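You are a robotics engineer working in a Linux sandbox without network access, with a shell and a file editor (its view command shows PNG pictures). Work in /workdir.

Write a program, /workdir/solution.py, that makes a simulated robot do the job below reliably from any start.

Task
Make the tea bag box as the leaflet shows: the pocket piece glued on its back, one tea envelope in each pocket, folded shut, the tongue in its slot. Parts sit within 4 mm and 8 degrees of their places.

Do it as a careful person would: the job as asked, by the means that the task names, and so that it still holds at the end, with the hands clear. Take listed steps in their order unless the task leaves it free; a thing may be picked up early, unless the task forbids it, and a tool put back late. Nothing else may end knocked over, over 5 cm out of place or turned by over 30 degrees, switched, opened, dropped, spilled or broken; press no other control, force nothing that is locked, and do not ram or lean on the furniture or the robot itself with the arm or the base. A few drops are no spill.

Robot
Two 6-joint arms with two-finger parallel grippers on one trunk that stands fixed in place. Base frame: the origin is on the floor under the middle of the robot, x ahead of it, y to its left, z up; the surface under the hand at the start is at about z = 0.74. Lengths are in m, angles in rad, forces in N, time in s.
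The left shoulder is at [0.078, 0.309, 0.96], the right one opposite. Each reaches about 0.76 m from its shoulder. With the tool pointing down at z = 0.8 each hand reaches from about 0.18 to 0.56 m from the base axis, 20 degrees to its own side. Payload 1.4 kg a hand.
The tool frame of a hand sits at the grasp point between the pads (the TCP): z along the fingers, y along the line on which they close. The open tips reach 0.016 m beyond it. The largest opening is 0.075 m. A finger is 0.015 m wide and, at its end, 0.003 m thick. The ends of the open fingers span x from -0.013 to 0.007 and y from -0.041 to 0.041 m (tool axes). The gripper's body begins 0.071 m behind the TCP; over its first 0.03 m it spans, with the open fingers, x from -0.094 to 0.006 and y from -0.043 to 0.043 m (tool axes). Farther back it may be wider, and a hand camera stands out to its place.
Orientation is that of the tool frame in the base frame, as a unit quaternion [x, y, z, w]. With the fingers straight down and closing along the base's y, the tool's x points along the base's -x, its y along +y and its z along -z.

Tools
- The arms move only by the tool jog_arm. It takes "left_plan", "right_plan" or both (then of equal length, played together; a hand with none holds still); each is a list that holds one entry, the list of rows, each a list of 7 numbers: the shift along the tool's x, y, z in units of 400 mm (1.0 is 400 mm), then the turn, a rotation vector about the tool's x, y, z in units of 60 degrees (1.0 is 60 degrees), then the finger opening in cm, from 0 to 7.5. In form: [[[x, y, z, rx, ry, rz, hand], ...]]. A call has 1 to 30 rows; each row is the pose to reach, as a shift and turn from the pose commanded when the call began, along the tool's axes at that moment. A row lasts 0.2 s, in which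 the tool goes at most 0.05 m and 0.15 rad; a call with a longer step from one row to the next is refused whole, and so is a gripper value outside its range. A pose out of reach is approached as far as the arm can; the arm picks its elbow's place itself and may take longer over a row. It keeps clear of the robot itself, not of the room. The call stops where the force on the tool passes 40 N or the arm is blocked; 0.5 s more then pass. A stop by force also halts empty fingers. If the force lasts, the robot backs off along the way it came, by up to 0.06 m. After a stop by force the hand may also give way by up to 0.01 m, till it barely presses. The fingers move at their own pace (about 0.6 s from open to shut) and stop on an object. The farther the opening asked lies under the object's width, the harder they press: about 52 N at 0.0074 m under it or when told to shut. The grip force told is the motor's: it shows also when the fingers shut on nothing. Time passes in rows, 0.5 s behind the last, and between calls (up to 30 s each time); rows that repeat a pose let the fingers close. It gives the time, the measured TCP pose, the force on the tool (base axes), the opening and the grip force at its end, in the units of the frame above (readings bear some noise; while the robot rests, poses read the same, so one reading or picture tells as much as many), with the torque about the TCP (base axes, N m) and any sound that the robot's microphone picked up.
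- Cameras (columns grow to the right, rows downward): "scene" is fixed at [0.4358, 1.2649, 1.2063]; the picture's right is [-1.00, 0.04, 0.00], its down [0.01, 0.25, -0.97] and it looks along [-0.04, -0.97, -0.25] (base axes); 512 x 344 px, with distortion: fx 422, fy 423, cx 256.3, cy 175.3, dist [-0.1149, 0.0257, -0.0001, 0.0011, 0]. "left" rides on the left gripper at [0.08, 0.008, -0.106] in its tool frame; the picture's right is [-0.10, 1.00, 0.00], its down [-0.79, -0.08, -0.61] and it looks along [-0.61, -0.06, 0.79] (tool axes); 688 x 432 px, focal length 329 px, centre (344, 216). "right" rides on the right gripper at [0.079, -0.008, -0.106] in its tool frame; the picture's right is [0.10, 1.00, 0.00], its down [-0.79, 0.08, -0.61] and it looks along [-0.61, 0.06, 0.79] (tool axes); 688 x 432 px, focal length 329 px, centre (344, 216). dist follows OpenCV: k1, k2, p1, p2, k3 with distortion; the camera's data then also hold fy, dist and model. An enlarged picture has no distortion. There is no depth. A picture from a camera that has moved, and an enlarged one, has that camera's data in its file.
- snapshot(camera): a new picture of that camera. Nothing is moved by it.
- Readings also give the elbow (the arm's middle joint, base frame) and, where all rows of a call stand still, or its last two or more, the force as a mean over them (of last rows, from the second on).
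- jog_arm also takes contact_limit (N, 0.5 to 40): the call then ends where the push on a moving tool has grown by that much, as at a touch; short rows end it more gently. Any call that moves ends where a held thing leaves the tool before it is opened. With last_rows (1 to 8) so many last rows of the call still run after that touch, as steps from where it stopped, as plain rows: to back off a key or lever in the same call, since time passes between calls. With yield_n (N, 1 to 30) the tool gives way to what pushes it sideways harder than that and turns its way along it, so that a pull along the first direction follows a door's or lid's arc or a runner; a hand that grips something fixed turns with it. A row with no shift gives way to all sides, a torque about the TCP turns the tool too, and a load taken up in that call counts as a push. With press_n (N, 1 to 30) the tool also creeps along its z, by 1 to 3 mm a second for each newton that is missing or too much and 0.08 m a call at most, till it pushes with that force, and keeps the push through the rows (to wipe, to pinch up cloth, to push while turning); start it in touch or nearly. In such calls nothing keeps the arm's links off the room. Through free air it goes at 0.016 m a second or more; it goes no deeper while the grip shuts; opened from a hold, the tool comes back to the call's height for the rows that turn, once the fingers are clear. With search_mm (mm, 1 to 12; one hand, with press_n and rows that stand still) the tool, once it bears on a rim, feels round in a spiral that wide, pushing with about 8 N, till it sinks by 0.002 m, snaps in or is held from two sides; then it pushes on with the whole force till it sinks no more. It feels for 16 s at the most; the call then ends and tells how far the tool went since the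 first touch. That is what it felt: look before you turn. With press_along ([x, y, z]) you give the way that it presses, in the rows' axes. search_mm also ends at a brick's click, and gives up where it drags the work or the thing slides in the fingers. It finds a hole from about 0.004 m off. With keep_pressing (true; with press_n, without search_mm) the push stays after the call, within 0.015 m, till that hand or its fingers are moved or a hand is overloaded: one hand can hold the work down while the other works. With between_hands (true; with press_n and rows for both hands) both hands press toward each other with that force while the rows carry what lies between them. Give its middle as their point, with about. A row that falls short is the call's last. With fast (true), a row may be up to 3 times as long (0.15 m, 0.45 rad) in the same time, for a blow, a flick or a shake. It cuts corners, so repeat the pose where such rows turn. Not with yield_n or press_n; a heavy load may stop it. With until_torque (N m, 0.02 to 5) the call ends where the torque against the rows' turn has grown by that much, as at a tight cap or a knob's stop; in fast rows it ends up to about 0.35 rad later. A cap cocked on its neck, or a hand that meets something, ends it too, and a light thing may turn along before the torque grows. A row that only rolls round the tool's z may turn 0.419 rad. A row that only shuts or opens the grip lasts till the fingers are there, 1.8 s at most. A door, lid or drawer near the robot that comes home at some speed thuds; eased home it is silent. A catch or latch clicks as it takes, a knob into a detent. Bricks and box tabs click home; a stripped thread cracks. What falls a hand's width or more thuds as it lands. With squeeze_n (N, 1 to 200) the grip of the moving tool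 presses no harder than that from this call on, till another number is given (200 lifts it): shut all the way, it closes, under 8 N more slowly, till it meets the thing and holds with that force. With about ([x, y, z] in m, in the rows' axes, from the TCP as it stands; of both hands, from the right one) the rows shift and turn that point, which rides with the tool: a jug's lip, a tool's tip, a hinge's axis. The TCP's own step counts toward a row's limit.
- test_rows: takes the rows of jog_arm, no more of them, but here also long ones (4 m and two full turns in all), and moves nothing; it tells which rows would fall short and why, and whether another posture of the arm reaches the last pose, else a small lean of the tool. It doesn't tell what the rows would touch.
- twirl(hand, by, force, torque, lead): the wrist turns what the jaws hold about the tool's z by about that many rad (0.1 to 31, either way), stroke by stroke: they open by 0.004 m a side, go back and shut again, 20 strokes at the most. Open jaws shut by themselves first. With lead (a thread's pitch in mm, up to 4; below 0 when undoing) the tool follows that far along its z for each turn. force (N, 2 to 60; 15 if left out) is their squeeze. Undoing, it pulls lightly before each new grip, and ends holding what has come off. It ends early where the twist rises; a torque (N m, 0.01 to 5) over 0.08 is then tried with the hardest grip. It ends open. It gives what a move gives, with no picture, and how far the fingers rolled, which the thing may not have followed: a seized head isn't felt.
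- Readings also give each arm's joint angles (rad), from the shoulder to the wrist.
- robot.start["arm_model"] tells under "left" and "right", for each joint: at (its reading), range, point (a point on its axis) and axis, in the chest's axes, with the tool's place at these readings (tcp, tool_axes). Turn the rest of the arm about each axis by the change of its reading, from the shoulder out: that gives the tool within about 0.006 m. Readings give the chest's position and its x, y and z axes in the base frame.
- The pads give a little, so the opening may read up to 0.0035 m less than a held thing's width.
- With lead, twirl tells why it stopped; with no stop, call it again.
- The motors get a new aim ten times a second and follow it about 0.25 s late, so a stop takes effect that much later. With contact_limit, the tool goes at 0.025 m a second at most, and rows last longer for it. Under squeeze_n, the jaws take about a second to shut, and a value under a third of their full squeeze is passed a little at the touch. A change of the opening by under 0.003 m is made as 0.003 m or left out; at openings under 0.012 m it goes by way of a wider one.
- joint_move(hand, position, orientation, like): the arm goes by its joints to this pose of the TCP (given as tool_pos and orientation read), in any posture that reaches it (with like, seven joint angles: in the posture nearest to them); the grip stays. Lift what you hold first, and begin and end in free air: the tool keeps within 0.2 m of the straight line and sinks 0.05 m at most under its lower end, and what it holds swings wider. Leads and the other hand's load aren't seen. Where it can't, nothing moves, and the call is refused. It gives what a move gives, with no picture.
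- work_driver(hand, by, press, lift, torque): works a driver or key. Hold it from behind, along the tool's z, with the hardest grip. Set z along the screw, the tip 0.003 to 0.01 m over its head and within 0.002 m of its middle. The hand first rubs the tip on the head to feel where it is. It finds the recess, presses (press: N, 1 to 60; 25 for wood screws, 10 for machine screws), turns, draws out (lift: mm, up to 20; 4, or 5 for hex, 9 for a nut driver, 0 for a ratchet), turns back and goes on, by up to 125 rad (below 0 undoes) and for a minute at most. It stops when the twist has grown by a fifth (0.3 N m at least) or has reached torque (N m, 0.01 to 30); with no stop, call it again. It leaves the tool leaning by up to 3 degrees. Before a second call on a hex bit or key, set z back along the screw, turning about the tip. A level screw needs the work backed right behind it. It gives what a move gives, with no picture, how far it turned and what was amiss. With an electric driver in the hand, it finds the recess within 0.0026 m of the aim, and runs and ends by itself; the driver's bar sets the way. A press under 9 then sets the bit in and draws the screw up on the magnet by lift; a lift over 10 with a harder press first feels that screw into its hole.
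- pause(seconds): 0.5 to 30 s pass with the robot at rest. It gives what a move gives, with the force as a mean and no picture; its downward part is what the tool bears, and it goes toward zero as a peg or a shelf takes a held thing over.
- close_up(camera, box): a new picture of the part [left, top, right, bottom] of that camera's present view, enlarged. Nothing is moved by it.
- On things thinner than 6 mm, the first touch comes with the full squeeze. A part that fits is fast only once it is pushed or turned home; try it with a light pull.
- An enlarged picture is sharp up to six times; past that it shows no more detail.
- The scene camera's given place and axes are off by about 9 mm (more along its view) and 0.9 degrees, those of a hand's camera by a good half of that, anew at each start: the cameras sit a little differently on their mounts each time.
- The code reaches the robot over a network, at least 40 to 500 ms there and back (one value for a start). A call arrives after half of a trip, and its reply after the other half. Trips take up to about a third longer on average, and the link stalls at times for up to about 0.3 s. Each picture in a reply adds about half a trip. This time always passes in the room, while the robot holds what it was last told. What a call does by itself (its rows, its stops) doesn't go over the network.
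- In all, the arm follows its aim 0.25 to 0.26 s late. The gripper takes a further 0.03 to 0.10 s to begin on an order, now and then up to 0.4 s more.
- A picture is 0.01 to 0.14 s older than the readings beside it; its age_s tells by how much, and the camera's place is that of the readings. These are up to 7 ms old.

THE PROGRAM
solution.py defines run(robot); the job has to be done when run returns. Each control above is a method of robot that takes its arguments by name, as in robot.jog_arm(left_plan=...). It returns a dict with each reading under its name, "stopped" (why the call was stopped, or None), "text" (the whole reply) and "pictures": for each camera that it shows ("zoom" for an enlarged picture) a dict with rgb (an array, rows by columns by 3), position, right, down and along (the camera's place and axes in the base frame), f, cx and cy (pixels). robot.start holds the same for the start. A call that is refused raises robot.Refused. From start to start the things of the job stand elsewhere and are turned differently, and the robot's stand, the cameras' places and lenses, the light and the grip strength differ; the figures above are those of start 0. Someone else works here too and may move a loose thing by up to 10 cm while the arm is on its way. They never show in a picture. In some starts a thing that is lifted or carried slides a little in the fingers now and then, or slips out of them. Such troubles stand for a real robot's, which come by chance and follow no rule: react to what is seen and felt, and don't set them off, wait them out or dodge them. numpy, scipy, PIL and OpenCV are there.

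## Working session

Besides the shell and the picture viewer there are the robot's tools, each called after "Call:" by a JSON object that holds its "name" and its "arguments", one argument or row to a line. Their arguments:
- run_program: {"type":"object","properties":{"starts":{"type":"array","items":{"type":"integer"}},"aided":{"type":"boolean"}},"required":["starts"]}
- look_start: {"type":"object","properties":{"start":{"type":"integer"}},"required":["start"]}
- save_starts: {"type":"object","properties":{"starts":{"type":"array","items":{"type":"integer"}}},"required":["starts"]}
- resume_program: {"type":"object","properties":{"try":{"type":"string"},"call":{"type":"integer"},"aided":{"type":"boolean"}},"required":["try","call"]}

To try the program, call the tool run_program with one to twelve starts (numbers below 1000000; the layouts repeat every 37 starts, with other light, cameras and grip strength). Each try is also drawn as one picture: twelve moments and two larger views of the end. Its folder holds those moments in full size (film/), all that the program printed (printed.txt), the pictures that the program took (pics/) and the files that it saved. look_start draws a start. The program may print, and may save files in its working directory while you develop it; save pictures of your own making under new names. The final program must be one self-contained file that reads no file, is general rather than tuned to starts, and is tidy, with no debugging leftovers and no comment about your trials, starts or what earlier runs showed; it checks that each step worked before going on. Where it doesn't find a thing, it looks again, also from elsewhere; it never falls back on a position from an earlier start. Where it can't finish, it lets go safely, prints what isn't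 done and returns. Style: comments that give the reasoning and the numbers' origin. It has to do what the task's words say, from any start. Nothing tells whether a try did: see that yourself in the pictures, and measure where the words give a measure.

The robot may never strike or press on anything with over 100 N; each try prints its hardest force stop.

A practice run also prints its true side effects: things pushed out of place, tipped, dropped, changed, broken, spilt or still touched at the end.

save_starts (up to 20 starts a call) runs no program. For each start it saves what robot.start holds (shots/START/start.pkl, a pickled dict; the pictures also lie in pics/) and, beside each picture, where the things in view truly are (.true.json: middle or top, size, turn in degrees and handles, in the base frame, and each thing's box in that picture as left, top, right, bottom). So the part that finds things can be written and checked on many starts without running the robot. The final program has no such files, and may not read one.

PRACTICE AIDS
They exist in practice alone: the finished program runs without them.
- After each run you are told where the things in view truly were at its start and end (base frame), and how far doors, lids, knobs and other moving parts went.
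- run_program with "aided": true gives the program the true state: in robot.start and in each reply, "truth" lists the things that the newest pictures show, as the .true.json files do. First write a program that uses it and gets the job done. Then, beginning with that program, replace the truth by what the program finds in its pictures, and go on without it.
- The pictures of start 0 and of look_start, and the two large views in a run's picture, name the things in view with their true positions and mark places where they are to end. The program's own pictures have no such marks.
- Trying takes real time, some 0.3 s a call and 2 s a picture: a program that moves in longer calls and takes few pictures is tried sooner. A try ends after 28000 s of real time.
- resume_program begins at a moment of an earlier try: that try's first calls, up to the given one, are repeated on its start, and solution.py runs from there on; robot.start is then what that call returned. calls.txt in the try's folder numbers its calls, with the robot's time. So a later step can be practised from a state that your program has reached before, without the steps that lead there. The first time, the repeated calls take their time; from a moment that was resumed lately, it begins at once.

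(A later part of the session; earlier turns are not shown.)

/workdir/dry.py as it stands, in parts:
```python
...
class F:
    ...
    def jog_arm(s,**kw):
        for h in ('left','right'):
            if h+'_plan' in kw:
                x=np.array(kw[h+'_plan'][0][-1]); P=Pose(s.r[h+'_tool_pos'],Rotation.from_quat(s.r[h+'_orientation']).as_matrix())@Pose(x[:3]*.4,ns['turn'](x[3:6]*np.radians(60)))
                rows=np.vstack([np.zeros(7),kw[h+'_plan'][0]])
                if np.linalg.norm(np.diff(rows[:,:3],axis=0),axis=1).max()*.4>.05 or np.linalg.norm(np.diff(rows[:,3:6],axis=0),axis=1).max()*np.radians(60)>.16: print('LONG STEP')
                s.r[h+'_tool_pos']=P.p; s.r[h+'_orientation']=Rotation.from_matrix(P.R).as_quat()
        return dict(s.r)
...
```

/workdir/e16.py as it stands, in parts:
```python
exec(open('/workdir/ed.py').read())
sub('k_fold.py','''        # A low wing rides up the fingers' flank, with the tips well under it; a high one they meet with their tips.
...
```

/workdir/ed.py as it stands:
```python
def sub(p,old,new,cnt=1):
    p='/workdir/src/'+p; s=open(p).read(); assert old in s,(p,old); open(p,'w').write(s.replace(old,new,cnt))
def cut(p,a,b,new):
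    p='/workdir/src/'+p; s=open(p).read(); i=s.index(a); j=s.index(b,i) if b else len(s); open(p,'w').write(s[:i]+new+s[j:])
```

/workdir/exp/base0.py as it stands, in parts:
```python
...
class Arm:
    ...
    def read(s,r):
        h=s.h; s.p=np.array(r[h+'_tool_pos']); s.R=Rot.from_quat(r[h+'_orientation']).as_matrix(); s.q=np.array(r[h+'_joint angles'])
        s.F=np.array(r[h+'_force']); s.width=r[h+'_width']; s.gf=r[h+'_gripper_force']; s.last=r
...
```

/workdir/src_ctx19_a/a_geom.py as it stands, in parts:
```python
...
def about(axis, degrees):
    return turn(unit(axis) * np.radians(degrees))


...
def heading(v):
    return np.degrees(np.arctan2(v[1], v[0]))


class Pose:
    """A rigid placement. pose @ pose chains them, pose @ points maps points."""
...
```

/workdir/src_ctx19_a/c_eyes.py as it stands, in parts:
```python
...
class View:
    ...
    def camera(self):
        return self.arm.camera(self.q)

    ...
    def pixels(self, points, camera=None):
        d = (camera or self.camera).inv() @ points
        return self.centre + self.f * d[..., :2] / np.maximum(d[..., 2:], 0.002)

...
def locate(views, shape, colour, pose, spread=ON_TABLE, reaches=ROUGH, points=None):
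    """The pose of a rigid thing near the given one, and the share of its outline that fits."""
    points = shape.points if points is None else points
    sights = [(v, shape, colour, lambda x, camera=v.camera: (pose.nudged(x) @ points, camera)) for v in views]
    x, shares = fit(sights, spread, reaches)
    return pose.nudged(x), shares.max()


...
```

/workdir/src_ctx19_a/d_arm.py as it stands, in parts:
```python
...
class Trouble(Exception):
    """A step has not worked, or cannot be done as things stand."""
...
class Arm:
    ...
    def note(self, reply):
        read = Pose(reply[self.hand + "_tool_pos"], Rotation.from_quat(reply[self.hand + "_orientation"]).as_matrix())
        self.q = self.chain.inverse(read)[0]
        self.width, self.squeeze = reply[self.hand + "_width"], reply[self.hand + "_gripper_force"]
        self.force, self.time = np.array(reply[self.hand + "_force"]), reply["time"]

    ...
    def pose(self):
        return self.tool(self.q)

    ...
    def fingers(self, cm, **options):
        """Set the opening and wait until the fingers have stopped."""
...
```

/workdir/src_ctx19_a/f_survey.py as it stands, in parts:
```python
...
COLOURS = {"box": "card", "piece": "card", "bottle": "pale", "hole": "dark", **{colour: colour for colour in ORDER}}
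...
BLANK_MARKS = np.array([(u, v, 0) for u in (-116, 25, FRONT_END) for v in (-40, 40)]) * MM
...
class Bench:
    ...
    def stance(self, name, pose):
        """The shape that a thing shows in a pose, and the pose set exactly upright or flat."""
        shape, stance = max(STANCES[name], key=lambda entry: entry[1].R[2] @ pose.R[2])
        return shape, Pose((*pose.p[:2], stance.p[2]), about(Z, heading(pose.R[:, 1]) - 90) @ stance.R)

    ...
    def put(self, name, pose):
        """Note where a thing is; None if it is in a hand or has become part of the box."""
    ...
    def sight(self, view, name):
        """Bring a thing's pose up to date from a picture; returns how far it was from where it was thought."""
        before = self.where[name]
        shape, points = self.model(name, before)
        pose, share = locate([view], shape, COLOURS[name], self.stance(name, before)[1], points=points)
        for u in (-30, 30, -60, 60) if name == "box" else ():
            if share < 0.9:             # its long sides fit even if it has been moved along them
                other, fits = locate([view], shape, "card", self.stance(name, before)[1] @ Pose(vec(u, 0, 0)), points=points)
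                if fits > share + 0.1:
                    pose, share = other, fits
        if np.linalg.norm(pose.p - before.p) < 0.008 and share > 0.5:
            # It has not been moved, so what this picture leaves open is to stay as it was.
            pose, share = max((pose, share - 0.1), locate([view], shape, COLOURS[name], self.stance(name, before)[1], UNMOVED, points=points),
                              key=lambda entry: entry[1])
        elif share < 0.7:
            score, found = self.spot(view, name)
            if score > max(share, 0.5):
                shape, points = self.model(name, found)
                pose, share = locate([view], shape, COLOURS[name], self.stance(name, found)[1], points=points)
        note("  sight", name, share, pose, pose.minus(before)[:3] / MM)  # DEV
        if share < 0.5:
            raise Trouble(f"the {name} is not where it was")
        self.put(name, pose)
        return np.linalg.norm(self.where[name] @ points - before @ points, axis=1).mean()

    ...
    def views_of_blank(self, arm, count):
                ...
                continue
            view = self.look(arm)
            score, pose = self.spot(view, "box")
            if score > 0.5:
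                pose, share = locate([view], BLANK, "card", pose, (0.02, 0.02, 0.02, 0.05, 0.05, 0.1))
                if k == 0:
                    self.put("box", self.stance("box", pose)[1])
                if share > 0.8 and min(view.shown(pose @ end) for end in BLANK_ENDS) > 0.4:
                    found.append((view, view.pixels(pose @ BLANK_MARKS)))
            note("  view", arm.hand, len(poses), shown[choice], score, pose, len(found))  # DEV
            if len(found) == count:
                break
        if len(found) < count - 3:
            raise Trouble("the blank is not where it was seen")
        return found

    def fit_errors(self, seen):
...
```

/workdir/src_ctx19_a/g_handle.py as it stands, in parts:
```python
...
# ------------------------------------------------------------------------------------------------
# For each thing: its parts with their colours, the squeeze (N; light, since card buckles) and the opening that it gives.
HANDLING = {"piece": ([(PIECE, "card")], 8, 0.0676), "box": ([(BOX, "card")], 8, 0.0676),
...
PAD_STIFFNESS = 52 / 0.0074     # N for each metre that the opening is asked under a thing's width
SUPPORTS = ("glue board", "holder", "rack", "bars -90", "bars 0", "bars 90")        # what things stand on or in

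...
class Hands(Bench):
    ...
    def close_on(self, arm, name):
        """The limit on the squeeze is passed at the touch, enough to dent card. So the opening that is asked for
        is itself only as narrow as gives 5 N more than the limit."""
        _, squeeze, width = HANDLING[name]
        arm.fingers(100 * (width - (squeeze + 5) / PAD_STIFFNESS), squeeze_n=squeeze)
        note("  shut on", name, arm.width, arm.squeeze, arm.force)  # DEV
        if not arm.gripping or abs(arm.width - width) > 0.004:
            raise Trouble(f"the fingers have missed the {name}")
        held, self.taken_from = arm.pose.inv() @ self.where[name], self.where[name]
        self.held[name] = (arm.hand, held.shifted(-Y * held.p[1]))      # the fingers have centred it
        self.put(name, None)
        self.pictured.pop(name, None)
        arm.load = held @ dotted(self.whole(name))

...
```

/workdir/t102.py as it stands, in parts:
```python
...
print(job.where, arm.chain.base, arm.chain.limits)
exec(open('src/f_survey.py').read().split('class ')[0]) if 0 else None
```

Call:
{"name": "resume_program", "arguments": {
  "try": "106_start79",
  "call": 305
}}

```text
start 79: the program ran to its end; ended at 527 s after 128 calls; force stops 0; side effects: cozy pockets is still touched; picture: runs/110_start79/film.png
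truly, at the start (base frame, m): tea bag box middle [0.425, 0.023, 0.741], turned -64.0 degrees; pleated pocket piece middle [0.398, 0.274, 0.792], turned -96.0 degrees; tea envelope middle [0.514, -0.204, 0.782], turned -80.0 degrees; tea envelope middle [0.337, -0.236, 0.782], turned -80.0 degrees; tea envelope middle [0.426, -0.22, 0.782], turned -80.0 degrees; sachet board middle [0.426, -0.22, 0.753], turned -80.0 degrees; tea bag box front middle [0.31, -0.033, 0.741], turned to 0.0 degrees (shut 90.0, open 0.0); craft glue middle [0.54, 0.259, 0.814], turned -96.0 degrees; glue board middle [0.456, 0.268, 0.765], turned -96.0 degrees; tea bag box bottom middle [0.367, -0.006, 0.741], turned to 0.0 degrees (shut 90.0, open 0.0); tea towel middle [0.626, 0.567, 0.761], its own corners [[0.507, 0.638, 0.747], [0.507, 0.482, 0.759], [0.743, 0.496, 0.747], [0.743, 0.637, 0.747]], 32% lying open; linen tray middle [0.625, 0.565, 0.76], turned -90.0 degrees; tea bag box top middle [0.485, 0.052, 0.741], turned to 0.0 degrees (shut 90.0, open 0.0); tea bag box flap middle [0.516, 0.067, 0.741], turned to 0.0 degrees (shut 90.0, open 0.0); leaflet middle [0.702, -0.046, 0.873], turned -91.0 degrees; tea bag box tongue middle [0.533, 0.076, 0.741], turned to 0.0 degrees (shut 90.0, open 0.0)
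truly, at the end (base frame, m): tea bag box middle [0.425, 0.023, 0.741], turned -64.0 degrees; pleated pocket piece middle [0.304, 0.16, 0.758], turned 161.0 degrees; tea envelope middle [0.514, -0.204, 0.782], turned -80.0 degrees; tea envelope middle [0.337, -0.236, 0.782], turned -80.0 degrees; tea envelope middle [0.426, -0.22, 0.782], turned -80.0 degrees; tea bag box bottom middle [0.367, -0.006, 0.741], turned to 0.0 degrees (shut 90.0, open 0.0); glue board middle [0.456, 0.268, 0.765], turned -96.0 degrees; tea bag box front middle [0.31, -0.033, 0.741], turned to 0.0 degrees (shut 90.0, open 0.0); tea bag box top middle [0.485, 0.052, 0.741], turned to 0.0 degrees (shut 90.0, open 0.0); tea bag box flap middle [0.516, 0.067, 0.741], turned to 0.0 degrees (shut 90.0, open 0.0); tea bag box tongue middle [0.533, 0.076, 0.741], turned to 0.0 degrees (shut 90.0, open 0.0); craft glue middle [0.54, 0.259, 0.814], turned -96.0 degrees; sachet board middle [0.426, -0.22, 0.753], turned -80.0 degrees; leaflet middle [0.702, -0.046, 0.873], turned -91.0 degrees
truly, parts that move: tea bag box front turns from 90 (shut) to 0 (open) degrees: 0 at the start, 0 to 0 on the way, 0 at the end; tea bag box bottom turns from 90 (shut) to 0 (open) degrees: 0 at the start, 0 to 0 on the way, 0 at the end; tea bag box top turns from 90 (shut) to 0 (open) degrees: 0 at the start, 0 to 0 on the way, 0 at the end; tea bag box flap turns from 90 (shut) to 0 (open) degrees: 0 at the start, 0 to 0 on the way, 0 at the end; tea bag box tongue turns from 90 (shut) to 0 (open) degrees: 0 at the start, 0 to 0 on the way, 0 at the end
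air 73:74.5/0.0(0.9) 72:74.5/0.0(1.0) 71:71.4/0.0(0.9) 70:69.4/0.1(1.2) 69:68.6/0.0(1.0) 68.5:68.6/0.0(1.2) 68.2:68.6/0.0(1.2) 67.9:67.5/0.1(1.0) 67.6:67.5/0.0(1.2) 67.3:67.5/0.0(1.2) 67:66.4/0.0(1.0) 66.5:66.4/0.2(1.2) 66:65.5/0.0(1.2) 65:65.5/0.1(1.2)
68.2 67.5/9.4(1.2)>67.5/9.6>67.5/10.1 67.5/9.4(1.4)>67.5/8.9>67.5/9.7 68.3/2.4(0.9)>68.6/2.7>68.6/2.2
68.1 68.3/2.5(1.0)>68.6/2.7>68.6/2.9 68.3/2.6(0.8)>68.6/2.5>68.6/2.3 68.6/2.1(1.2)>68.6/3.0>68.6/2.9
68.05 68.3/2.8(0.8)>68.6/2.6>68.6/2.5 68.6/2.3(1.2)>68.6/2.8>68.6/3.0 68.6/2.6(1.0)>68.6/2.4>68.6/2.6
68.0 68.6/2.3(0.9)>68.6/2.5>68.6/2.5 68.6/2.4(0.9)>68.6/2.2>68.6/3.4 68.6/2.1(1.0)>68.6/2.5>68.6/2.9
67.95 67.5/9.6L(1.0)>67.5/10.2>67.5/9.7 67.5/10.7L(1.0)>67.5/10.2>67.5/10.1 67.5/10.1L(1.0)>67.5/10.0>67.5/10.5
67.9 67.5/10.0L(1.0)>67.5/10.5>67.5/10.5 67.5/9.3(0.8)>67.5/10.0>67.5/9.8 67.5/10.3L(1.0)>67.5/10.3>67.5/10.4
67.85 67.5/9.5(0.8)>67.5/9.9>67.5/9.0 67.5/8.9(0.8)>67.5/9.2>67.5/8.7 68.3/3.8(1.0)>68.3/3.6>68.3/3.8
67.8 67.5/9.9L(1.0)>67.5/9.9>67.5/9.5 67.5/10.3L(1.0)>67.5/10.3>67.5/10.2 67.5/10.0L(1.1)>67.5/9.7>67.5/9.6
```

```bash
cd /workdir && cat > exp_grip.py <<'E'
import numpy as np, collections
PLAN=[(7,6.79,110)]
def run(robot):
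    rng=np.random.default_rng(1); y=0
    def f(cm,n=2,dy=0,**o):
        return robot.jog_arm(left_plan=[[[0,dy/400,0,0,0,0,cm]]*n],**o)
    for n,cm,count in PLAN:
        H=collections.Counter()
        for k in range(count):
            r=f(cm,squeeze_n=n); t=r['text']; r2=f(cm); t+=r2['text']
            H[f"{r['left_width']*1000:.1f}/{r['left_gripper_force']/2:.0f}x2>{r2['left_width']*1000:.1f}/{r2['left_gripper_force']/2:.0f}x2"+('L' if 'left the' in t else '')]+=1
            if 'crack' in t or r2['left_width']<0.0668: print('DAMAGE',n,cm,k,r['left_width'],r['left_gripper_force'],r2['left_width'],r2['left_gripper_force'],dict(H)); return
            ny=rng.uniform(-2.5,2.5); f(7.5,1); f(7.5,1,dy=ny-y); y=ny
        print(n,cm,dict(H))
E
cp exp_grip.py solution.py
```

```text
(no output)
```

Call:
{"name": "resume_program", "arguments": {
  "try": "106_start79",
  "call": 305
}}

```text
start 79: the program ran to its end; ended at 823 s after 440 calls; force stops 0; side effects: none; picture: runs/111_start79/film.png
truly, at the start (base frame, m): tea bag box middle [0.425, 0.023, 0.741], turned -64.0 degrees; pleated pocket piece middle [0.398, 0.274, 0.792], turned -96.0 degrees; tea envelope middle [0.514, -0.204, 0.782], turned -80.0 degrees; tea envelope middle [0.337, -0.236, 0.782], turned -80.0 degrees; tea envelope middle [0.426, -0.22, 0.782], turned -80.0 degrees; sachet board middle [0.426, -0.22, 0.753], turned -80.0 degrees; tea bag box front middle [0.31, -0.033, 0.741], turned to 0.0 degrees (shut 90.0, open 0.0); craft glue middle [0.54, 0.259, 0.814], turned -96.0 degrees; glue board middle [0.456, 0.268, 0.765], turned -96.0 degrees; tea bag box bottom middle [0.367, -0.006, 0.741], turned to 0.0 degrees (shut 90.0, open 0.0); tea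 towel middle [0.626, 0.567, 0.761], its own corners [[0.507, 0.638, 0.747], [0.507, 0.482, 0.759], [0.743, 0.496, 0.747], [0.743, 0.637, 0.747]], 32% lying open; linen tray middle [0.625, 0.565, 0.76], turned -90.0 degrees; tea bag box top middle [0.485, 0.052, 0.741], turned to 0.0 degrees (shut 90.0, open 0.0); tea bag box flap middle [0.516, 0.067, 0.741], turned to 0.0 degrees (shut 90.0, open 0.0); leaflet middle [0.702, -0.046, 0.873], turned -91.0 degrees; tea bag box tongue middle [0.533, 0.076, 0.741], turned to 0.0 degrees (shut 90.0, open 0.0)
truly, at the end (base frame, m): tea bag box middle [0.425, 0.023, 0.741], turned -64.0 degrees; pleated pocket piece middle [0.304, 0.158, 0.758], turned 161.0 degrees; tea envelope middle [0.514, -0.204, 0.782], turned -80.0 degrees; tea envelope middle [0.337, -0.236, 0.782], turned -80.0 degrees; tea envelope middle [0.426, -0.22, 0.782], turned -80.0 degrees; tea bag box bottom middle [0.367, -0.006, 0.741], turned to 0.0 degrees (shut 90.0, open 0.0); glue board middle [0.456, 0.268, 0.765], turned -96.0 degrees; tea bag box front middle [0.31, -0.033, 0.741], turned to 0.0 degrees (shut 90.0, open 0.0); tea bag box top middle [0.485, 0.052, 0.741], turned to 0.0 degrees (shut 90.0, open 0.0); tea bag box flap middle [0.516, 0.067, 0.741], turned to 0.0 degrees (shut 90.0, open 0.0); tea bag box tongue middle [0.533, 0.076, 0.741], turned to 0.0 degrees (shut 90.0, open 0.0); craft glue middle [0.54, 0.259, 0.814], turned -96.0 degrees; sachet board middle [0.426, -0.22, 0.753], turned -80.0 degrees; leaflet middle [0.702, -0.046, 0.873], turned -91.0 degrees
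truly, parts that move: tea bag box front turns from 90 (shut) to 0 (open) degrees: 0 at the start, 0 to 0 on the way, 0 at the end; tea bag box bottom turns from 90 (shut) to 0 (open) degrees: 0 at the start, 0 to 0 on the way, 0 at the end; tea bag box top turns from 90 (shut) to 0 (open) degrees: 0 at the start, 0 to 0 on the way, 0 at the end; tea bag box flap turns from 90 (shut) to 0 (open) degrees: 0 at the start, 0 to 0 on the way, 0 at the end; tea bag box tongue turns from 90 (shut) to 0 (open) degrees: 0 at the start, 0 to 0 on the way, 0 at the end
7 6.79 {'68.3/2x2>68.3/2x2': 13, '67.5/4x2>67.5/5x2': 3, '67.5/4x2>67.5/4x2': 15, '67.5/5x2>67.5/5x2': 3, '67.5/5x2>67.5/5x2L': 1, '67.5/5x2>67.5/4x2': 5, '68.3/1x2>68.3/2x2': 1, '69.2/0x2>69.2/0x2': 18, '67.2/6x2>67.2/6x2': 1, '68.9/0x2>68.9/0x2': 48, '67.2/5x2>67.2/5x2L': 2}
```

```bash
cd /workdir && sed -i 's/^PLAN=.*/PLAN=[(7,6.77,60),(7,6.75,60),(7,6.73,60),(7,6.70,60),(7,6.67,60)]/' exp_grip.py && cp exp_grip.py solution.py; grep -h -E "shut on (green|yellow|purple)" runs/09*/out.txt runs/10*/out.txt | awk '{printf "%s/%d\n", $6, $7+0.5}' | sort | uniq -c | awk '{printf "%s:%s ",$2,$1}'; echo; grep -n "fingers(\|squeeze_n" src/*.py | cut -c1-170
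```

```text
0.0552/7:1 0.0552/8:3 0.0552/9:2 0.0553/8:2 0.0553/9:3 0.0554/10:3 0.0554/6:7 0.0554/7:21 0.0554/8:18 0.0554/9:12 0.0555/6:9 0.0555/7:14 0.0555/8:8 0.0555/9:5 0.0556/10:2 0.0556/4:1 0.0556/5:1 0.0556/6:8 0.0556/7:5 0.0556/8:3 0.0556/9:12 0.0557/10:2 0.0557/3:1 0.0557/4:1 0.0557/5:1 0.0557/6:14 0.0557/7:11 0.0557/8:4 0.0557/9:15 0.0558/4:1 0.0558/5:2 0.0558/6:9 0.0558/7:8 0.0558/8:8 0.0558/9:1 0.0559/10:1 0.0559/6:4 0.0559/7:9 0.056/6:1 0.056/7:1 0.0563/7:1 
src/d_arm.py:192:    def fingers(self, cm, **options):
src/g_handle.py:98:        arm.fingers(100 * (width - (squeeze + 5) / PAD_STIFFNESS), squeeze_n=squeeze)
src/g_handle.py:155:        arm.fingers(7.5)
src/k_fold.py:183:        arm.fingers(0.3, squeeze_n=200)
src/k_fold.py:186:        arm.fingers(1.2)
src/k_fold.py:211:        arm.fingers(0, squeeze_n=8)
src/k_fold.py:213:        arm.fingers(1.6)
src/l_job.py:33:                arm.fingers(7.5)
```

Call:
{"name": "resume_program", "arguments": {
  "try": "106_start79",
  "call": 305
}}

```text
start 79: the program ran to its end; ended at 403 s after 14 calls; force stops 0; side effects: cozy pockets broken; picture: runs/112_start79/film.png
truly, at the start (base frame, m): tea bag box middle [0.425, 0.023, 0.741], turned -64.0 degrees; pleated pocket piece middle [0.398, 0.274, 0.792], turned -96.0 degrees; tea envelope middle [0.514, -0.204, 0.782], turned -80.0 degrees; tea envelope middle [0.337, -0.236, 0.782], turned -80.0 degrees; tea envelope middle [0.426, -0.22, 0.782], turned -80.0 degrees; sachet board middle [0.426, -0.22, 0.753], turned -80.0 degrees; tea bag box front middle [0.31, -0.033, 0.741], turned to 0.0 degrees (shut 90.0, open 0.0); craft glue middle [0.54, 0.259, 0.814], turned -96.0 degrees; glue board middle [0.456,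 0.268, 0.765], turned -96.0 degrees; tea bag box bottom middle [0.367, -0.006, 0.741], turned to 0.0 degrees (shut 90.0, open 0.0); tea towel middle [0.626, 0.567, 0.761], its own corners [[0.507, 0.638, 0.747], [0.507, 0.482, 0.759], [0.743, 0.496, 0.747], [0.743, 0.637, 0.747]], 32% lying open; linen tray middle [0.625, 0.565, 0.76], turned -90.0 degrees; tea bag box top middle [0.485, 0.052, 0.741], turned to 0.0 degrees (shut 90.0, open 0.0); tea bag box flap middle [0.516, 0.067, 0.741], turned to 0.0 degrees (shut 90.0, open 0.0); leaflet middle [0.702, -0.046, 0.873], turned -91.0 degrees; tea bag box tongue middle [0.533, 0.076, 0.741], turned to 0.0 degrees (shut 90.0, open 0.0)
truly, at the end (base frame, m): tea bag box middle [0.425, 0.023, 0.741], turned -64.0 degrees; pleated pocket piece middle [0.303, 0.161, 0.758], turned 161.0 degrees; tea envelope middle [0.514, -0.204, 0.782], turned -80.0 degrees; tea envelope middle [0.337, -0.236, 0.782], turned -80.0 degrees; tea envelope middle [0.426, -0.22, 0.782], turned -80.0 degrees; tea bag box bottom middle [0.367, -0.006, 0.741], turned to 0.0 degrees (shut 90.0, open 0.0); glue board middle [0.456, 0.268, 0.765], turned -96.0 degrees; tea bag box front middle [0.31, -0.033, 0.741], turned to 0.0 degrees (shut 90.0, open 0.0); tea bag box top middle [0.485, 0.052, 0.741], turned to 0.0 degrees (shut 90.0, open 0.0); tea bag box flap middle [0.516, 0.067, 0.741], turned to 0.0 degrees (shut 90.0, open 0.0); tea bag box tongue middle [0.533, 0.076, 0.741], turned to 0.0 degrees (shut 90.0, open 0.0); craft glue middle [0.54, 0.259, 0.814], turned -96.0 degrees; sachet board middle [0.426, -0.22, 0.753], turned -80.0 degrees; leaflet middle [0.702, -0.046, 0.873], turned -91.0 degrees
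truly, parts that move: tea bag box front turns from 90 (shut) to 0 (open) degrees: 0 at the start, 0 to 0 on the way, 0 at the end; tea bag box bottom turns from 90 (shut) to 0 (open) degrees: 0 at the start, 0 to 0 on the way, 0 at the end; tea bag box top turns from 90 (shut) to 0 (open) degrees: 0 at the start, 0 to 0 on the way, 0 at the end; tea bag box flap turns from 90 (shut) to 0 (open) degrees: 0 at the start, 0 to 0 on the way, 0 at the end; tea bag box tongue turns from 90 (shut) to 0 (open) degrees: 0 at the start, 0 to 0 on the way, 0 at the end
DAMAGE 7 6.77 3 0.0675 0.0 0.0675 0.1 {'68.3/2x2>68.3/2x2': 1, '67.5/4x2>67.5/5x2': 1, '67.5/5x2>67.5/5x2': 1, '67.5/0x2>67.5/0x2': 1}
```

```bash
cd /workdir && sed -i 's/^PLAN=.*/PLAN=[(7,6.79,120)]/; s/r=f(cm,squeeze_n=n); t=/f(7.12,1,squeeze_n=n); r=f(cm); t=/' exp_grip.py && cp exp_grip.py solution.py
```

```text
(no output)
```

Call:
{"name": "resume_program", "arguments": {
  "try": "106_start79",
  "call": 305
}}

```text
start 79: the program ran to its end; ended at 456 s after 68 calls; force stops 0; side effects: cozy pockets broken; picture: runs/113_start79/film.png
truly, at the start (base frame, m): tea bag box middle [0.425, 0.023, 0.741], turned -64.0 degrees; pleated pocket piece middle [0.398, 0.274, 0.792], turned -96.0 degrees; tea envelope middle [0.514, -0.204, 0.782], turned -80.0 degrees; tea envelope middle [0.337, -0.236, 0.782], turned -80.0 degrees; tea envelope middle [0.426, -0.22, 0.782], turned -80.0 degrees; sachet board middle [0.426, -0.22, 0.753], turned -80.0 degrees; tea bag box front middle [0.31, -0.033, 0.741], turned to 0.0 degrees (shut 90.0, open 0.0); craft glue middle [0.54, 0.259, 0.814], turned -96.0 degrees; glue board middle [0.456, 0.268, 0.765], turned -96.0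 degrees; tea bag box bottom middle [0.367, -0.006, 0.741], turned to 0.0 degrees (shut 90.0, open 0.0); tea towel middle [0.626, 0.567, 0.761], its own corners [[0.507, 0.638, 0.747], [0.507, 0.482, 0.759], [0.743, 0.496, 0.747], [0.743, 0.637, 0.747]], 32% lying open; linen tray middle [0.625, 0.565, 0.76], turned -90.0 degrees; tea bag box top middle [0.485, 0.052, 0.741], turned to 0.0 degrees (shut 90.0, open 0.0); tea bag box flap middle [0.516, 0.067, 0.741], turned to 0.0 degrees (shut 90.0, open 0.0); leaflet middle [0.702, -0.046, 0.873], turned -91.0 degrees; tea bag box tongue middle [0.533, 0.076, 0.741], turned to 0.0 degrees (shut 90.0, open 0.0)
truly, at the end (base frame, m): tea bag box middle [0.425, 0.023, 0.741], turned -64.0 degrees; pleated pocket piece middle [0.306, 0.16, 0.758], turned 161.0 degrees; tea envelope middle [0.514, -0.204, 0.782], turned -80.0 degrees; tea envelope middle [0.337, -0.236, 0.782], turned -80.0 degrees; tea envelope middle [0.426, -0.22, 0.782], turned -80.0 degrees; tea bag box bottom middle [0.367, -0.006, 0.741], turned to 0.0 degrees (shut 90.0, open 0.0); glue board middle [0.456, 0.268, 0.765], turned -96.0 degrees; tea bag box front middle [0.31, -0.033, 0.741], turned to 0.0 degrees (shut 90.0, open 0.0); tea bag box top middle [0.485, 0.052, 0.741], turned to 0.0 degrees (shut 90.0, open 0.0); tea bag box flap middle [0.516, 0.067, 0.741], turned to 0.0 degrees (shut 90.0, open 0.0); tea bag box tongue middle [0.533, 0.076, 0.741], turned to 0.0 degrees (shut 90.0, open 0.0); craft glue middle [0.54, 0.259, 0.814], turned -96.0 degrees; sachet board middle [0.426, -0.22, 0.753], turned -80.0 degrees; leaflet middle [0.702, -0.046, 0.873], turned -91.0 degrees
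truly, parts that move: tea bag box front turns from 90 (shut) to 0 (open) degrees: 0 at the start, 0 to 0 on the way, 0 at the end; tea bag box bottom turns from 90 (shut) to 0 (open) degrees: 0 at the start, 0 to 0 on the way, 0 at the end; tea bag box top turns from 90 (shut) to 0 (open) degrees: 0 at the start, 0 to 0 on the way, 0 at the end; tea bag box flap turns from 90 (shut) to 0 (open) degrees: 0 at the start, 0 to 0 on the way, 0 at the end; tea bag box tongue turns from 90 (shut) to 0 (open) degrees: 0 at the start, 0 to 0 on the way, 0 at the end
DAMAGE 7 6.79 13 0.0675 0.0 0.0675 0.0 {'68.3/2x2>68.3/2x2': 2, '67.5/5x2>67.5/5x2L': 9, '67.5/4x2>67.5/5x2': 1, '68.0/3x2>68.0/3x2': 1, '67.5/0x2>67.5/0x2': 1}
```

```bash
cd /workdir && sed -i 's/^PLAN=.*/PLAN=[(7,6.81,40),(4,6.80,50),(4,6.79,70),(7,6.79,120)]/; s/f(7.12,1,squeeze_n=n); r=f(cm); t=/r=f(cm,squeeze_n=n); t=/; s/default_rng(1)/default_rng(2)/' exp_grip.py && cp exp_grip.py solution.py && cat > e17.py <<'E'
exec(open('/workdir/ed.py').read())
sub('f_survey.py','''        pose, share = locate([view], shape, COLOURS[name], self.stance(name, before)[1], points=points)
        for u in (-30''','''        pose, share = locate([view], shape, COLOURS[name], self.stance(name, before)[1], points=points)
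        if name == "bottle":            # its pale outline is lost in shade and before the leaflet; its green band is not
            share += locate([view], BAND, "green", Pose(pose.p, about(Z, heading(pose.p - view.camera.p))), UNMOVED, FINE)[1] / 3
        for u in (-30''')
E
cat ed.py; python3 e17.py; grep -n -E "view |calibrated|TROUBLE|spot .* box" runs/106_start74/out.txt | cut -c1-200 | sed -n 1,34p
```

```text
def sub(p,old,new,cnt=1):
    p='/workdir/src/'+p; s=open(p).read(); assert old in s,(p,old); open(p,'w').write(s.replace(old,new,cnt))
def cut(p,a,b,new):
    p='/workdir/src/'+p; s=open(p).read(); i=s.index(a); j=s.index(b,i) if b else len(s); open(p,'w').write(s[:i]+new+s[j:])
1:#6 t8   spot left box 0.9025 ([433.1  36.5 736.1] mm, [  0.1  -0.  -24.6] deg)
2:#13 t20   view right 61 1.0 0.992 ([441.2  26.1 735.4] mm, [ -2.7  -1.9 -25. ] deg) 1
3:#18 t28   view right 92 1.0 0.9903 ([430.3  28.4 720.3] mm, [ -2.4  -1.9 -24.6] deg) 2
4:#22 t34   view right 92 1.0 0.9959 ([437.8  32.5 730.3] mm, [ -2.8  -1.9 -25.8] deg) 3
5:#25 t39   view right 92 1.0 0.9964 ([440.   27.1 732.4] mm, [ -3.6  -1.4 -26.2] deg) 4
6:#28 t44   view right 92 1.0 0.805 ([485.1   7.4 729.6] mm, [ -2.5   3.1 155.6] deg) 5
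7:#31 t48   view right 92 1.0 0.9425 ([437.5  31.2 731.7] mm, [ -2.5  -2.  -25.2] deg) 6
8:#34 t54   view right 92 1.0 0.995 ([438.   31.2 733.9] mm, [ -2.1  -0.9 -24.4] deg) 7
9:#37 t60   view right 92 1.0 0.6384 ([439.7  26.9 735.2] mm, [ -3.3  -1.6 -25.4] deg) 8
10:#41 t66   view right 92 0.8333 0.9436 ([438.6  23.9 733.7] mm, [ -2.2  -1.8 -24.5] deg) 9
11:#44 t71   view right 92 1.0 0.9856 ([431.8  26.8 722.8] mm, [ -2.3  -1.8 -24.5] deg) 10
12:#48 t77   view right 92 1.0 0.9964 ([438.6  27.6 730.3] mm, [ -3.3  -1.9 -25.8] deg) 11
13:#51 t81   view right 92 1.0 0.0 None 11
14:#55 t87   view right 92 1.0 0.9931 ([438.2  25.  731.7] mm, [ -3.   -1.9 -25. ] deg) 12
15:#63 t103   view left 94 1.0 0.9874 ([430.4  21.7 733.1] mm, [ -1.5   0.4 -24.6] deg) 1
16:#66 t113   view left 132 1.0 0.9922 ([435.4  33.6 735.3] mm, [ -2.    0.6 -25.1] deg) 2
17:#70 t119   view left 132 1.0 0.9918 ([436.6  27.8 732.8] mm, [ -0.1   0.5 -24.8] deg) 3
18:#73 t129   view left 132 1.0 0.9957 ([430.2  25.7 734.8] mm, [ -0.4   1.5 -25. ] deg) 4
19:#77 t140   view left 132 1.0 0.9867 ([435.5  34.1 735.5] mm, [ -1.5  -0.3 -24.7] deg) 5
20:#81 t149   view left 132 1.0 1.0 ([431.2  28.  731. ] mm, [ -2.6  -0.2 -25.1] deg) 6
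21:#86 t160   view left 132 1.0 1.0 ([433.8  31.4 732.2] mm, [ -0.5   0.9 -24.6] deg) 7
22:#89 t169   view left 132 1.0 0.9787 ([429.4  19.6 736.6] mm, [ -1.3   0.9 -24.9] deg) 8
23:#92 t177   view left 132 1.0 1.0 ([432.8  30.2 730.8] mm, [  0.2   1.1 -24.7] deg) 9
24:#96 t184   view left 132 1.0 0.9925 ([437.4  34.9 738.5] mm, [ -1.9   0.  -24.8] deg) 10
25:#100 t195   view left 132 1.0 0.9823 ([431.1  20.9 736.7] mm, [ -0.9   1.2 -24.8] deg) 11
26:#103 t204   view left 132 1.0 0.9971 ([436.   31.9 735.8] mm, [ -1.3  -0.5 -24.8] deg) 12
27:#103 t204 calibrated ([397.1  34.  741.5] mm, [  0.    0.  -30.8] deg) [ 2.63 8.62 175.5 ] [ 0.08 -0.22 0.25 0.49] [ 0.09 -8.95 -37.97 -7.59]
28:#103 t204 TROUBLE find the things the pictures of the blank do not agree box=[435.  30. 741.]/63.0/0 piece=[379. 334. 792.]/-93.0/90 envelope=[ 486. -250.  782.]/-110.0/90 envelope=[ 318. -187.  78
29:#120 t235   spot left box 0.9534 ([433.2  37.1 735.4] mm, [  0.    0.  -24.5] deg)
30:#126 t246   view right 57 1.0 0.9919 ([441.6  25.8 735.3] mm, [ -2.8  -2.  -25.2] deg) 1
31:#130 t254   view right 91 1.0 0.9903 ([430.   27.6 720.5] mm, [ -2.3  -1.8 -24.5] deg) 2
32:#134 t260   view right 91 1.0 0.9917 ([438.4  32.8 730.8] mm, [ -2.8  -2.1 -25.9] deg) 3
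33:#138 t266   view right 91 1.0 0.8185 ([513.9   8.5 723.4] mm, [ -3.2   0.5 153.9] deg) 4
34:#141 t272   view right 91 1.0 0.9792 ([432.4  31.2 727.4] mm, [ -2.3  -1.9 -24.5] deg) 5
```

Call:
{"name": "resume_program", "arguments": {
  "try": "106_start79",
  "call": 305
}}

```text
start 79: the program ran to its end; ended at 648 s after 266 calls; force stops 0; side effects: cozy pockets broken; picture: runs/114_start79/film.png
truly, at the start (base frame, m): tea bag box middle [0.425, 0.023, 0.741], turned -64.0 degrees; pleated pocket piece middle [0.398, 0.274, 0.792], turned -96.0 degrees; tea envelope middle [0.514, -0.204, 0.782], turned -80.0 degrees; tea envelope middle [0.337, -0.236, 0.782], turned -80.0 degrees; tea envelope middle [0.426, -0.22, 0.782], turned -80.0 degrees; sachet board middle [0.426, -0.22, 0.753], turned -80.0 degrees; tea bag box front middle [0.31, -0.033, 0.741], turned to 0.0 degrees (shut 90.0, open 0.0); craft glue middle [0.54, 0.259, 0.814], turned -96.0 degrees; glue board middle [0.456, 0.268, 0.765], turned -96.0 degrees; tea bag box bottom middle [0.367, -0.006, 0.741], turned to 0.0 degrees (shut 90.0, open 0.0); tea towel middle [0.626, 0.567, 0.761], its own corners [[0.507, 0.638, 0.747], [0.507, 0.482, 0.759], [0.743, 0.496, 0.747], [0.743, 0.637, 0.747]], 32% lying open; linen tray middle [0.625, 0.565, 0.76], turned -90.0 degrees; tea bag box top middle [0.485, 0.052, 0.741], turned to 0.0 degrees (shut 90.0, open 0.0); tea bag box flap middle [0.516, 0.067, 0.741], turned to 0.0 degrees (shut 90.0, open 0.0); leaflet middle [0.702, -0.046, 0.873], turned -91.0 degrees; tea bag box tongue middle [0.533, 0.076, 0.741], turned to 0.0 degrees (shut 90.0, open 0.0)
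truly, at the end (base frame, m): tea bag box middle [0.425, 0.023, 0.741], turned -64.0 degrees; pleated pocket piece middle [0.305, 0.16, 0.758], turned 161.0 degrees; tea envelope middle [0.514, -0.204, 0.782], turned -80.0 degrees; tea envelope middle [0.337, -0.236, 0.782], turned -80.0 degrees; tea envelope middle [0.426, -0.22, 0.782], turned -80.0 degrees; tea bag box bottom middle [0.367, -0.006, 0.741], turned to 0.0 degrees (shut 90.0, open 0.0); glue board middle [0.456, 0.268, 0.765], turned -96.0 degrees; tea bag box front middle [0.31, -0.033, 0.741], turned to 0.0 degrees (shut 90.0, open 0.0); tea bag box top middle [0.485, 0.052, 0.741], turned to 0.0 degrees (shut 90.0, open 0.0); tea bag box flap middle [0.516, 0.067, 0.741], turned to 0.0 degrees (shut 90.0, open 0.0); tea bag box tongue middle [0.533, 0.076, 0.741], turned to 0.0 degrees (shut 90.0, open 0.0); craft glue middle [0.54, 0.259, 0.814], turned -96.0 degrees; sachet board middle [0.426, -0.22, 0.753], turned -80.0 degrees; leaflet middle [0.702, -0.046, 0.873], turned -91.0 degrees
truly, parts that move: tea bag box front turns from 90 (shut) to 0 (open) degrees: 0 at the start, 0 to 0 on the way, 0 at the end; tea bag box bottom turns from 90 (shut) to 0 (open) degrees: 0 at the start, 0 to 0 on the way, 0 at the end; tea bag box top turns from 90 (shut) to 0 (open) degrees: 0 at the start, 0 to 0 on the way, 0 at the end; tea bag box flap turns from 90 (shut) to 0 (open) degrees: 0 at the start, 0 to 0 on the way, 0 at the end; tea bag box tongue turns from 90 (shut) to 0 (open) degrees: 0 at the start, 0 to 0 on the way, 0 at the end
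7 6.81 {'68.3/2x2>68.3/2x2': 2, '67.5/4x2>67.5/4x2': 17, '68.3/2x2>68.3/2x2L': 12, '68.6/1x2>68.6/1x2': 1, '67.5/5x2>67.5/5x2': 4, '67.5/5x2>67.5/4x2': 2, '69.2/0x2>69.2/0x2': 1, '67.5/4x2>67.5/5x2': 1}
DAMAGE 4 6.8 26 0.0678 0.1 0.0678 0.0 {'67.5/4x2>67.5/4x2': 11, '68.3/2x2>68.3/2x2': 10, '67.5/4x2>67.5/5x2': 3, '67.5/5x2>67.5/4x2': 2, '67.8/0x2>67.8/0x2': 1}
```

```bash
cd /workdir && cat > e18.py <<'E'
exec(open('/workdir/ed.py').read())
cut('g_handle.py','# For each thing: its parts','SUPPORTS =','''# For each thing: its parts with their colours, the limit on the squeeze (N; light, since card buckles), and the opening
# to ask for. The limit is passed at the touch, at times by enough to crack the pockets (which bear some 17 N), so that
# opening is itself only as narrow as gives about 5 N more: the pads yield 1 mm to 7 N, and the pockets are 68.9 mm wide.
HANDLING = {"piece": ([(PIECE, "card")], 7, 0.0681), "box": ([(BOX, "card")], 7, 0.0681),
            "bottle": ([(BOTTLE, "pale"), (NOZZLE, "green"), (BAND, "green")], 28, 0.0241),
            **{colour: ([(ENVELOPE, colour)], 5, 0.0542) for colour in ORDER}}
''')
cut('g_handle.py','''        """The limit on the squeeze is passed at the touch, enough''','        held, self.taken_from','''        """The fingers end up to 1 mm from the opening asked, and make no small steps: if they have stopped short, they
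        have to open and shut again."""
        _, squeeze, opening = HANDLING[name]
        for k in range(9):
            arm.fingers(100 * opening - 0.01 * max(0, k - 3), squeeze_n=squeeze)
            note("  shut on", name, arm.width, arm.squeeze, arm.force)  # DEV
            if arm.squeeze > (0.75 * squeeze if k < 2 else 3):
                break
            arm.fingers(7.5)
        if not arm.gripping or abs(arm.width - opening) > (0.008 if name == "bottle" else 0.004):
            raise Trouble(f"the fingers have missed the {name}")
''')
sub('f_survey.py','found.append((view, view.pixels(pose @ BLANK_MARKS)))','found.append((view, pose))')
sub('f_survey.py','''        if len(found) < count - 3:
            raise Trouble("the blank is not where it was seen")
        return found
''','''        ahead = sum((pose.R[:, 0] for _, pose in found), np.zeros(3))       # a match may be the wrong way round, but most are not
        found = [(view, pose) for view, pose in found if pose.R[:, 0] @ ahead > 0]
        if len(found) < count - 3:
            raise Trouble("the blank is not where it was seen")
        self.put("box", self.stance("box", found[0][1])[1])
        return [(view, view.pixels(pose @ BLANK_MARKS)) for view, pose in found]
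''')
E
python3 e18.py; grep -n "PAD_STIFFNESS\|HANDLING" src/*.py | cut -c1-140; grep -h "shut on bottle" runs/10*/out.txt runs/09*/out.txt | awk '{printf "%s/%s ", $6,$7}'; echo; cat src/l_job.py src/z_run.py
```

```text
src/g_handle.py:9:HANDLING = {"piece": ([(PIECE, "card")], 7, 0.0681), "box": ([(BOX, "card")], 7, 0.0681),
src/g_handle.py:98:        _, squeeze, opening = HANDLING[name]
src/g_handle.py:114:        return [(shape, BOX.folded(self.angles) if shape is BOX else shape.points, colour) for shape, colour in HANDLING
0.0289/25.6 0.0287/26.5 0.0289/23.6 0.0289/24.5 0.0289/27.2 0.0288/24.6 0.0288/24.6 0.0287/27.5 0.0285/23.4 0.0286/26.5 0.0289/28.6 0.0288/25.4 0.0287/25.6 0.0287/25.1 0.0286/24.5 0.0288/24.8 0.0288/28.6 0.0288/29.5 0.0288/28.5 0.0288/27.3 0.0285/27.7 0.0285/26.6 0.0286/25.8 0.0286/27.1 0.0286/25.8 0.0285/24.8 0.0289/24.1 0.0288/26.5 0.0286/25.7 0.0288/24.9 0.0286/25.6 0.0288/27.1 0.0288/26.5 0.0287/23.1 0.0288/25.2 0.0288/27.0 0.0288/24.6 0.0286/29.4 0.0289/24.6 0.0287/26.6 0.0287/29.1 0.0288/23.9 0.0287/29.2 0.0285/24.6 0.0286/29.5 0.0289/24.2 0.0288/23.9 0.0289/25.7 0.0287/28.1 0.029/25.2 0.0288/28.5 0.0286/25.3 


# ------------------------------------------------------------------------------------------------
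# The job. Each step starts from what is known of the things, so after some trouble the hands back off,
# the things are looked for anew, and the step is simply taken again.
# ------------------------------------------------------------------------------------------------
class Job(Folder):
    def steps(self):
        """What each step does, the things that it needs, and the step."""
        return [("find the things", [], self.survey),
                ("lay the pocket piece ready", ["box", "piece"], self.lay_piece),
                ("spread the glue", ["box"], self.glue),
                ("set the pocket piece on the back", ["box", "piece"], self.join),
                *((f"put the {name} envelope in", ["box", name], lambda name=name: self.fill(name)) for name in ORDER),
                ("slide the envelopes home", ["box"], self.seat_envelopes),
                ("fold the box shut", ["box"], self.shut)]

    def join(self):
        """The bond is tried by the first lift of the box, so that belongs to this step."""
        if not self.glued:
            self.place_piece()
        self.present_box()

    def back_off(self):
        """Forget what has slipped out, and take both hands up and away from what they were at."""
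        for arm in self.arms.values():
            arm.rest()
            for name in [name for name, (hand, _) in self.held.items() if hand == arm.hand]:
                if not arm.gripping:
                    del self.held[name]
                    arm.load = np.zeros((0, 3))
            if not len(arm.load) and arm.opening > 0:
                arm.fingers(7.5)
            arm.goal, arm.trim = arm.pose, np.zeros(6)
            ways = [arm.goal.shifted(Z * 0.04), arm.goal @ back(0.04)]
            for away in ways if len(arm.load) else ways[::-1]:
                if arm.goal.p[2] < 0.9 and arm.room(away) > 0:
                    arm.go(away, step=0.008)
                    break

    def recover(self, names):
        self.back_off()
        self.angles[:TONGUE] = np.minimum(self.angles[:TONGUE], SPRUNG)
        if self.where.get("box"):
            self.put("box", self.where["box"])
        if "box" in self.held:
            arm, pose = self.arms[self.held["box"][0]], self.arms[self.held["box"][0]].pose @ self.held["box"][1]
            places = sorted(self.places(), key=lambda p: np.linalg.norm(p.minus(pose) * (1, 1, 1, 0, 0, 0.1)))
            pose = first_good(places, lambda p: self.room.ease(arm, [self.tool_for("box", p)], ("table",)), "set the box down")
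            self.carry_box(pose)
            self.set_down(pose)
        for arm in (self.left, self.right, self.left):      # either may be in the other's way
            with contextlib.suppress(Trouble):
                self.park(arm)
        free = [arm for arm in self.arms.values() if not len(arm.load)]
        lost = [name for name in names if name not in self.held and not (name == "piece" and self.glued)]
        if self.angles[BOTTOM] < 15:
            self.find(lost, free)
        elif not self.find_folded(self.folding_hands(self.where["box"])[1]):
            self.find(lost, free)
            self.find_folded(self.folding_hands(self.where["box"])[1])
        for arm in free:
            self.park(arm)

    def finish(self):
        """Whatever is still held is lowered until it rests and let go, and both hands are taken clear."""
        def release(name):
            arm = self.arms[self.held[name][0]]
            height = (arm.pose @ arm.load)[:, 2].min() - TABLE
            arm.go(arm.goal.shifted(Z * -height), step=0.005, contact_limit=6)
            self.let_go(name, None)

        for action, *arguments in [(self.back_off,), *((release, name) for name in self.held), (self.park, self.left), (self.park, self.right)]:
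                action(*arguments)

    def attempt(self, what, needs, step):
        """Whether a step has worked within five attempts. Besides the troubles that are looked out for, a call
        may be refused or a fit may fail on an odd picture: the answer is the same for all."""
        for again in range(5):
            try:
                if again:
                    self.recover(needs)
                step()
                return True
            except Exception as trouble:
                note("TROUBLE" if isinstance(trouble, Trouble) else "CRASH", what, trouble, tr(*HING, "piece", "envelope", "glue"), traceback.format_exc().split("\n")[-6:-2])  # DEV
                print(f"Trying to {what}: {trouble}.")
        return False

    def work(self):
        steps = self.steps()
        del steps[:getattr(self, "first", 0)]  # DEV
        while steps and self.attempt(*steps[0]):
            note("DONE", steps[0][0], tr("box", "piece", "envelope", "glue")); ck(self, f"s{10 - len(steps)}")  # DEV
            del steps[0]
        self.finish()
        print("Not done: " + "; ".join(what for what, _, _ in steps) + "." if steps else "The box is made.")


def run(robot):
    Job(robot).work()
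```

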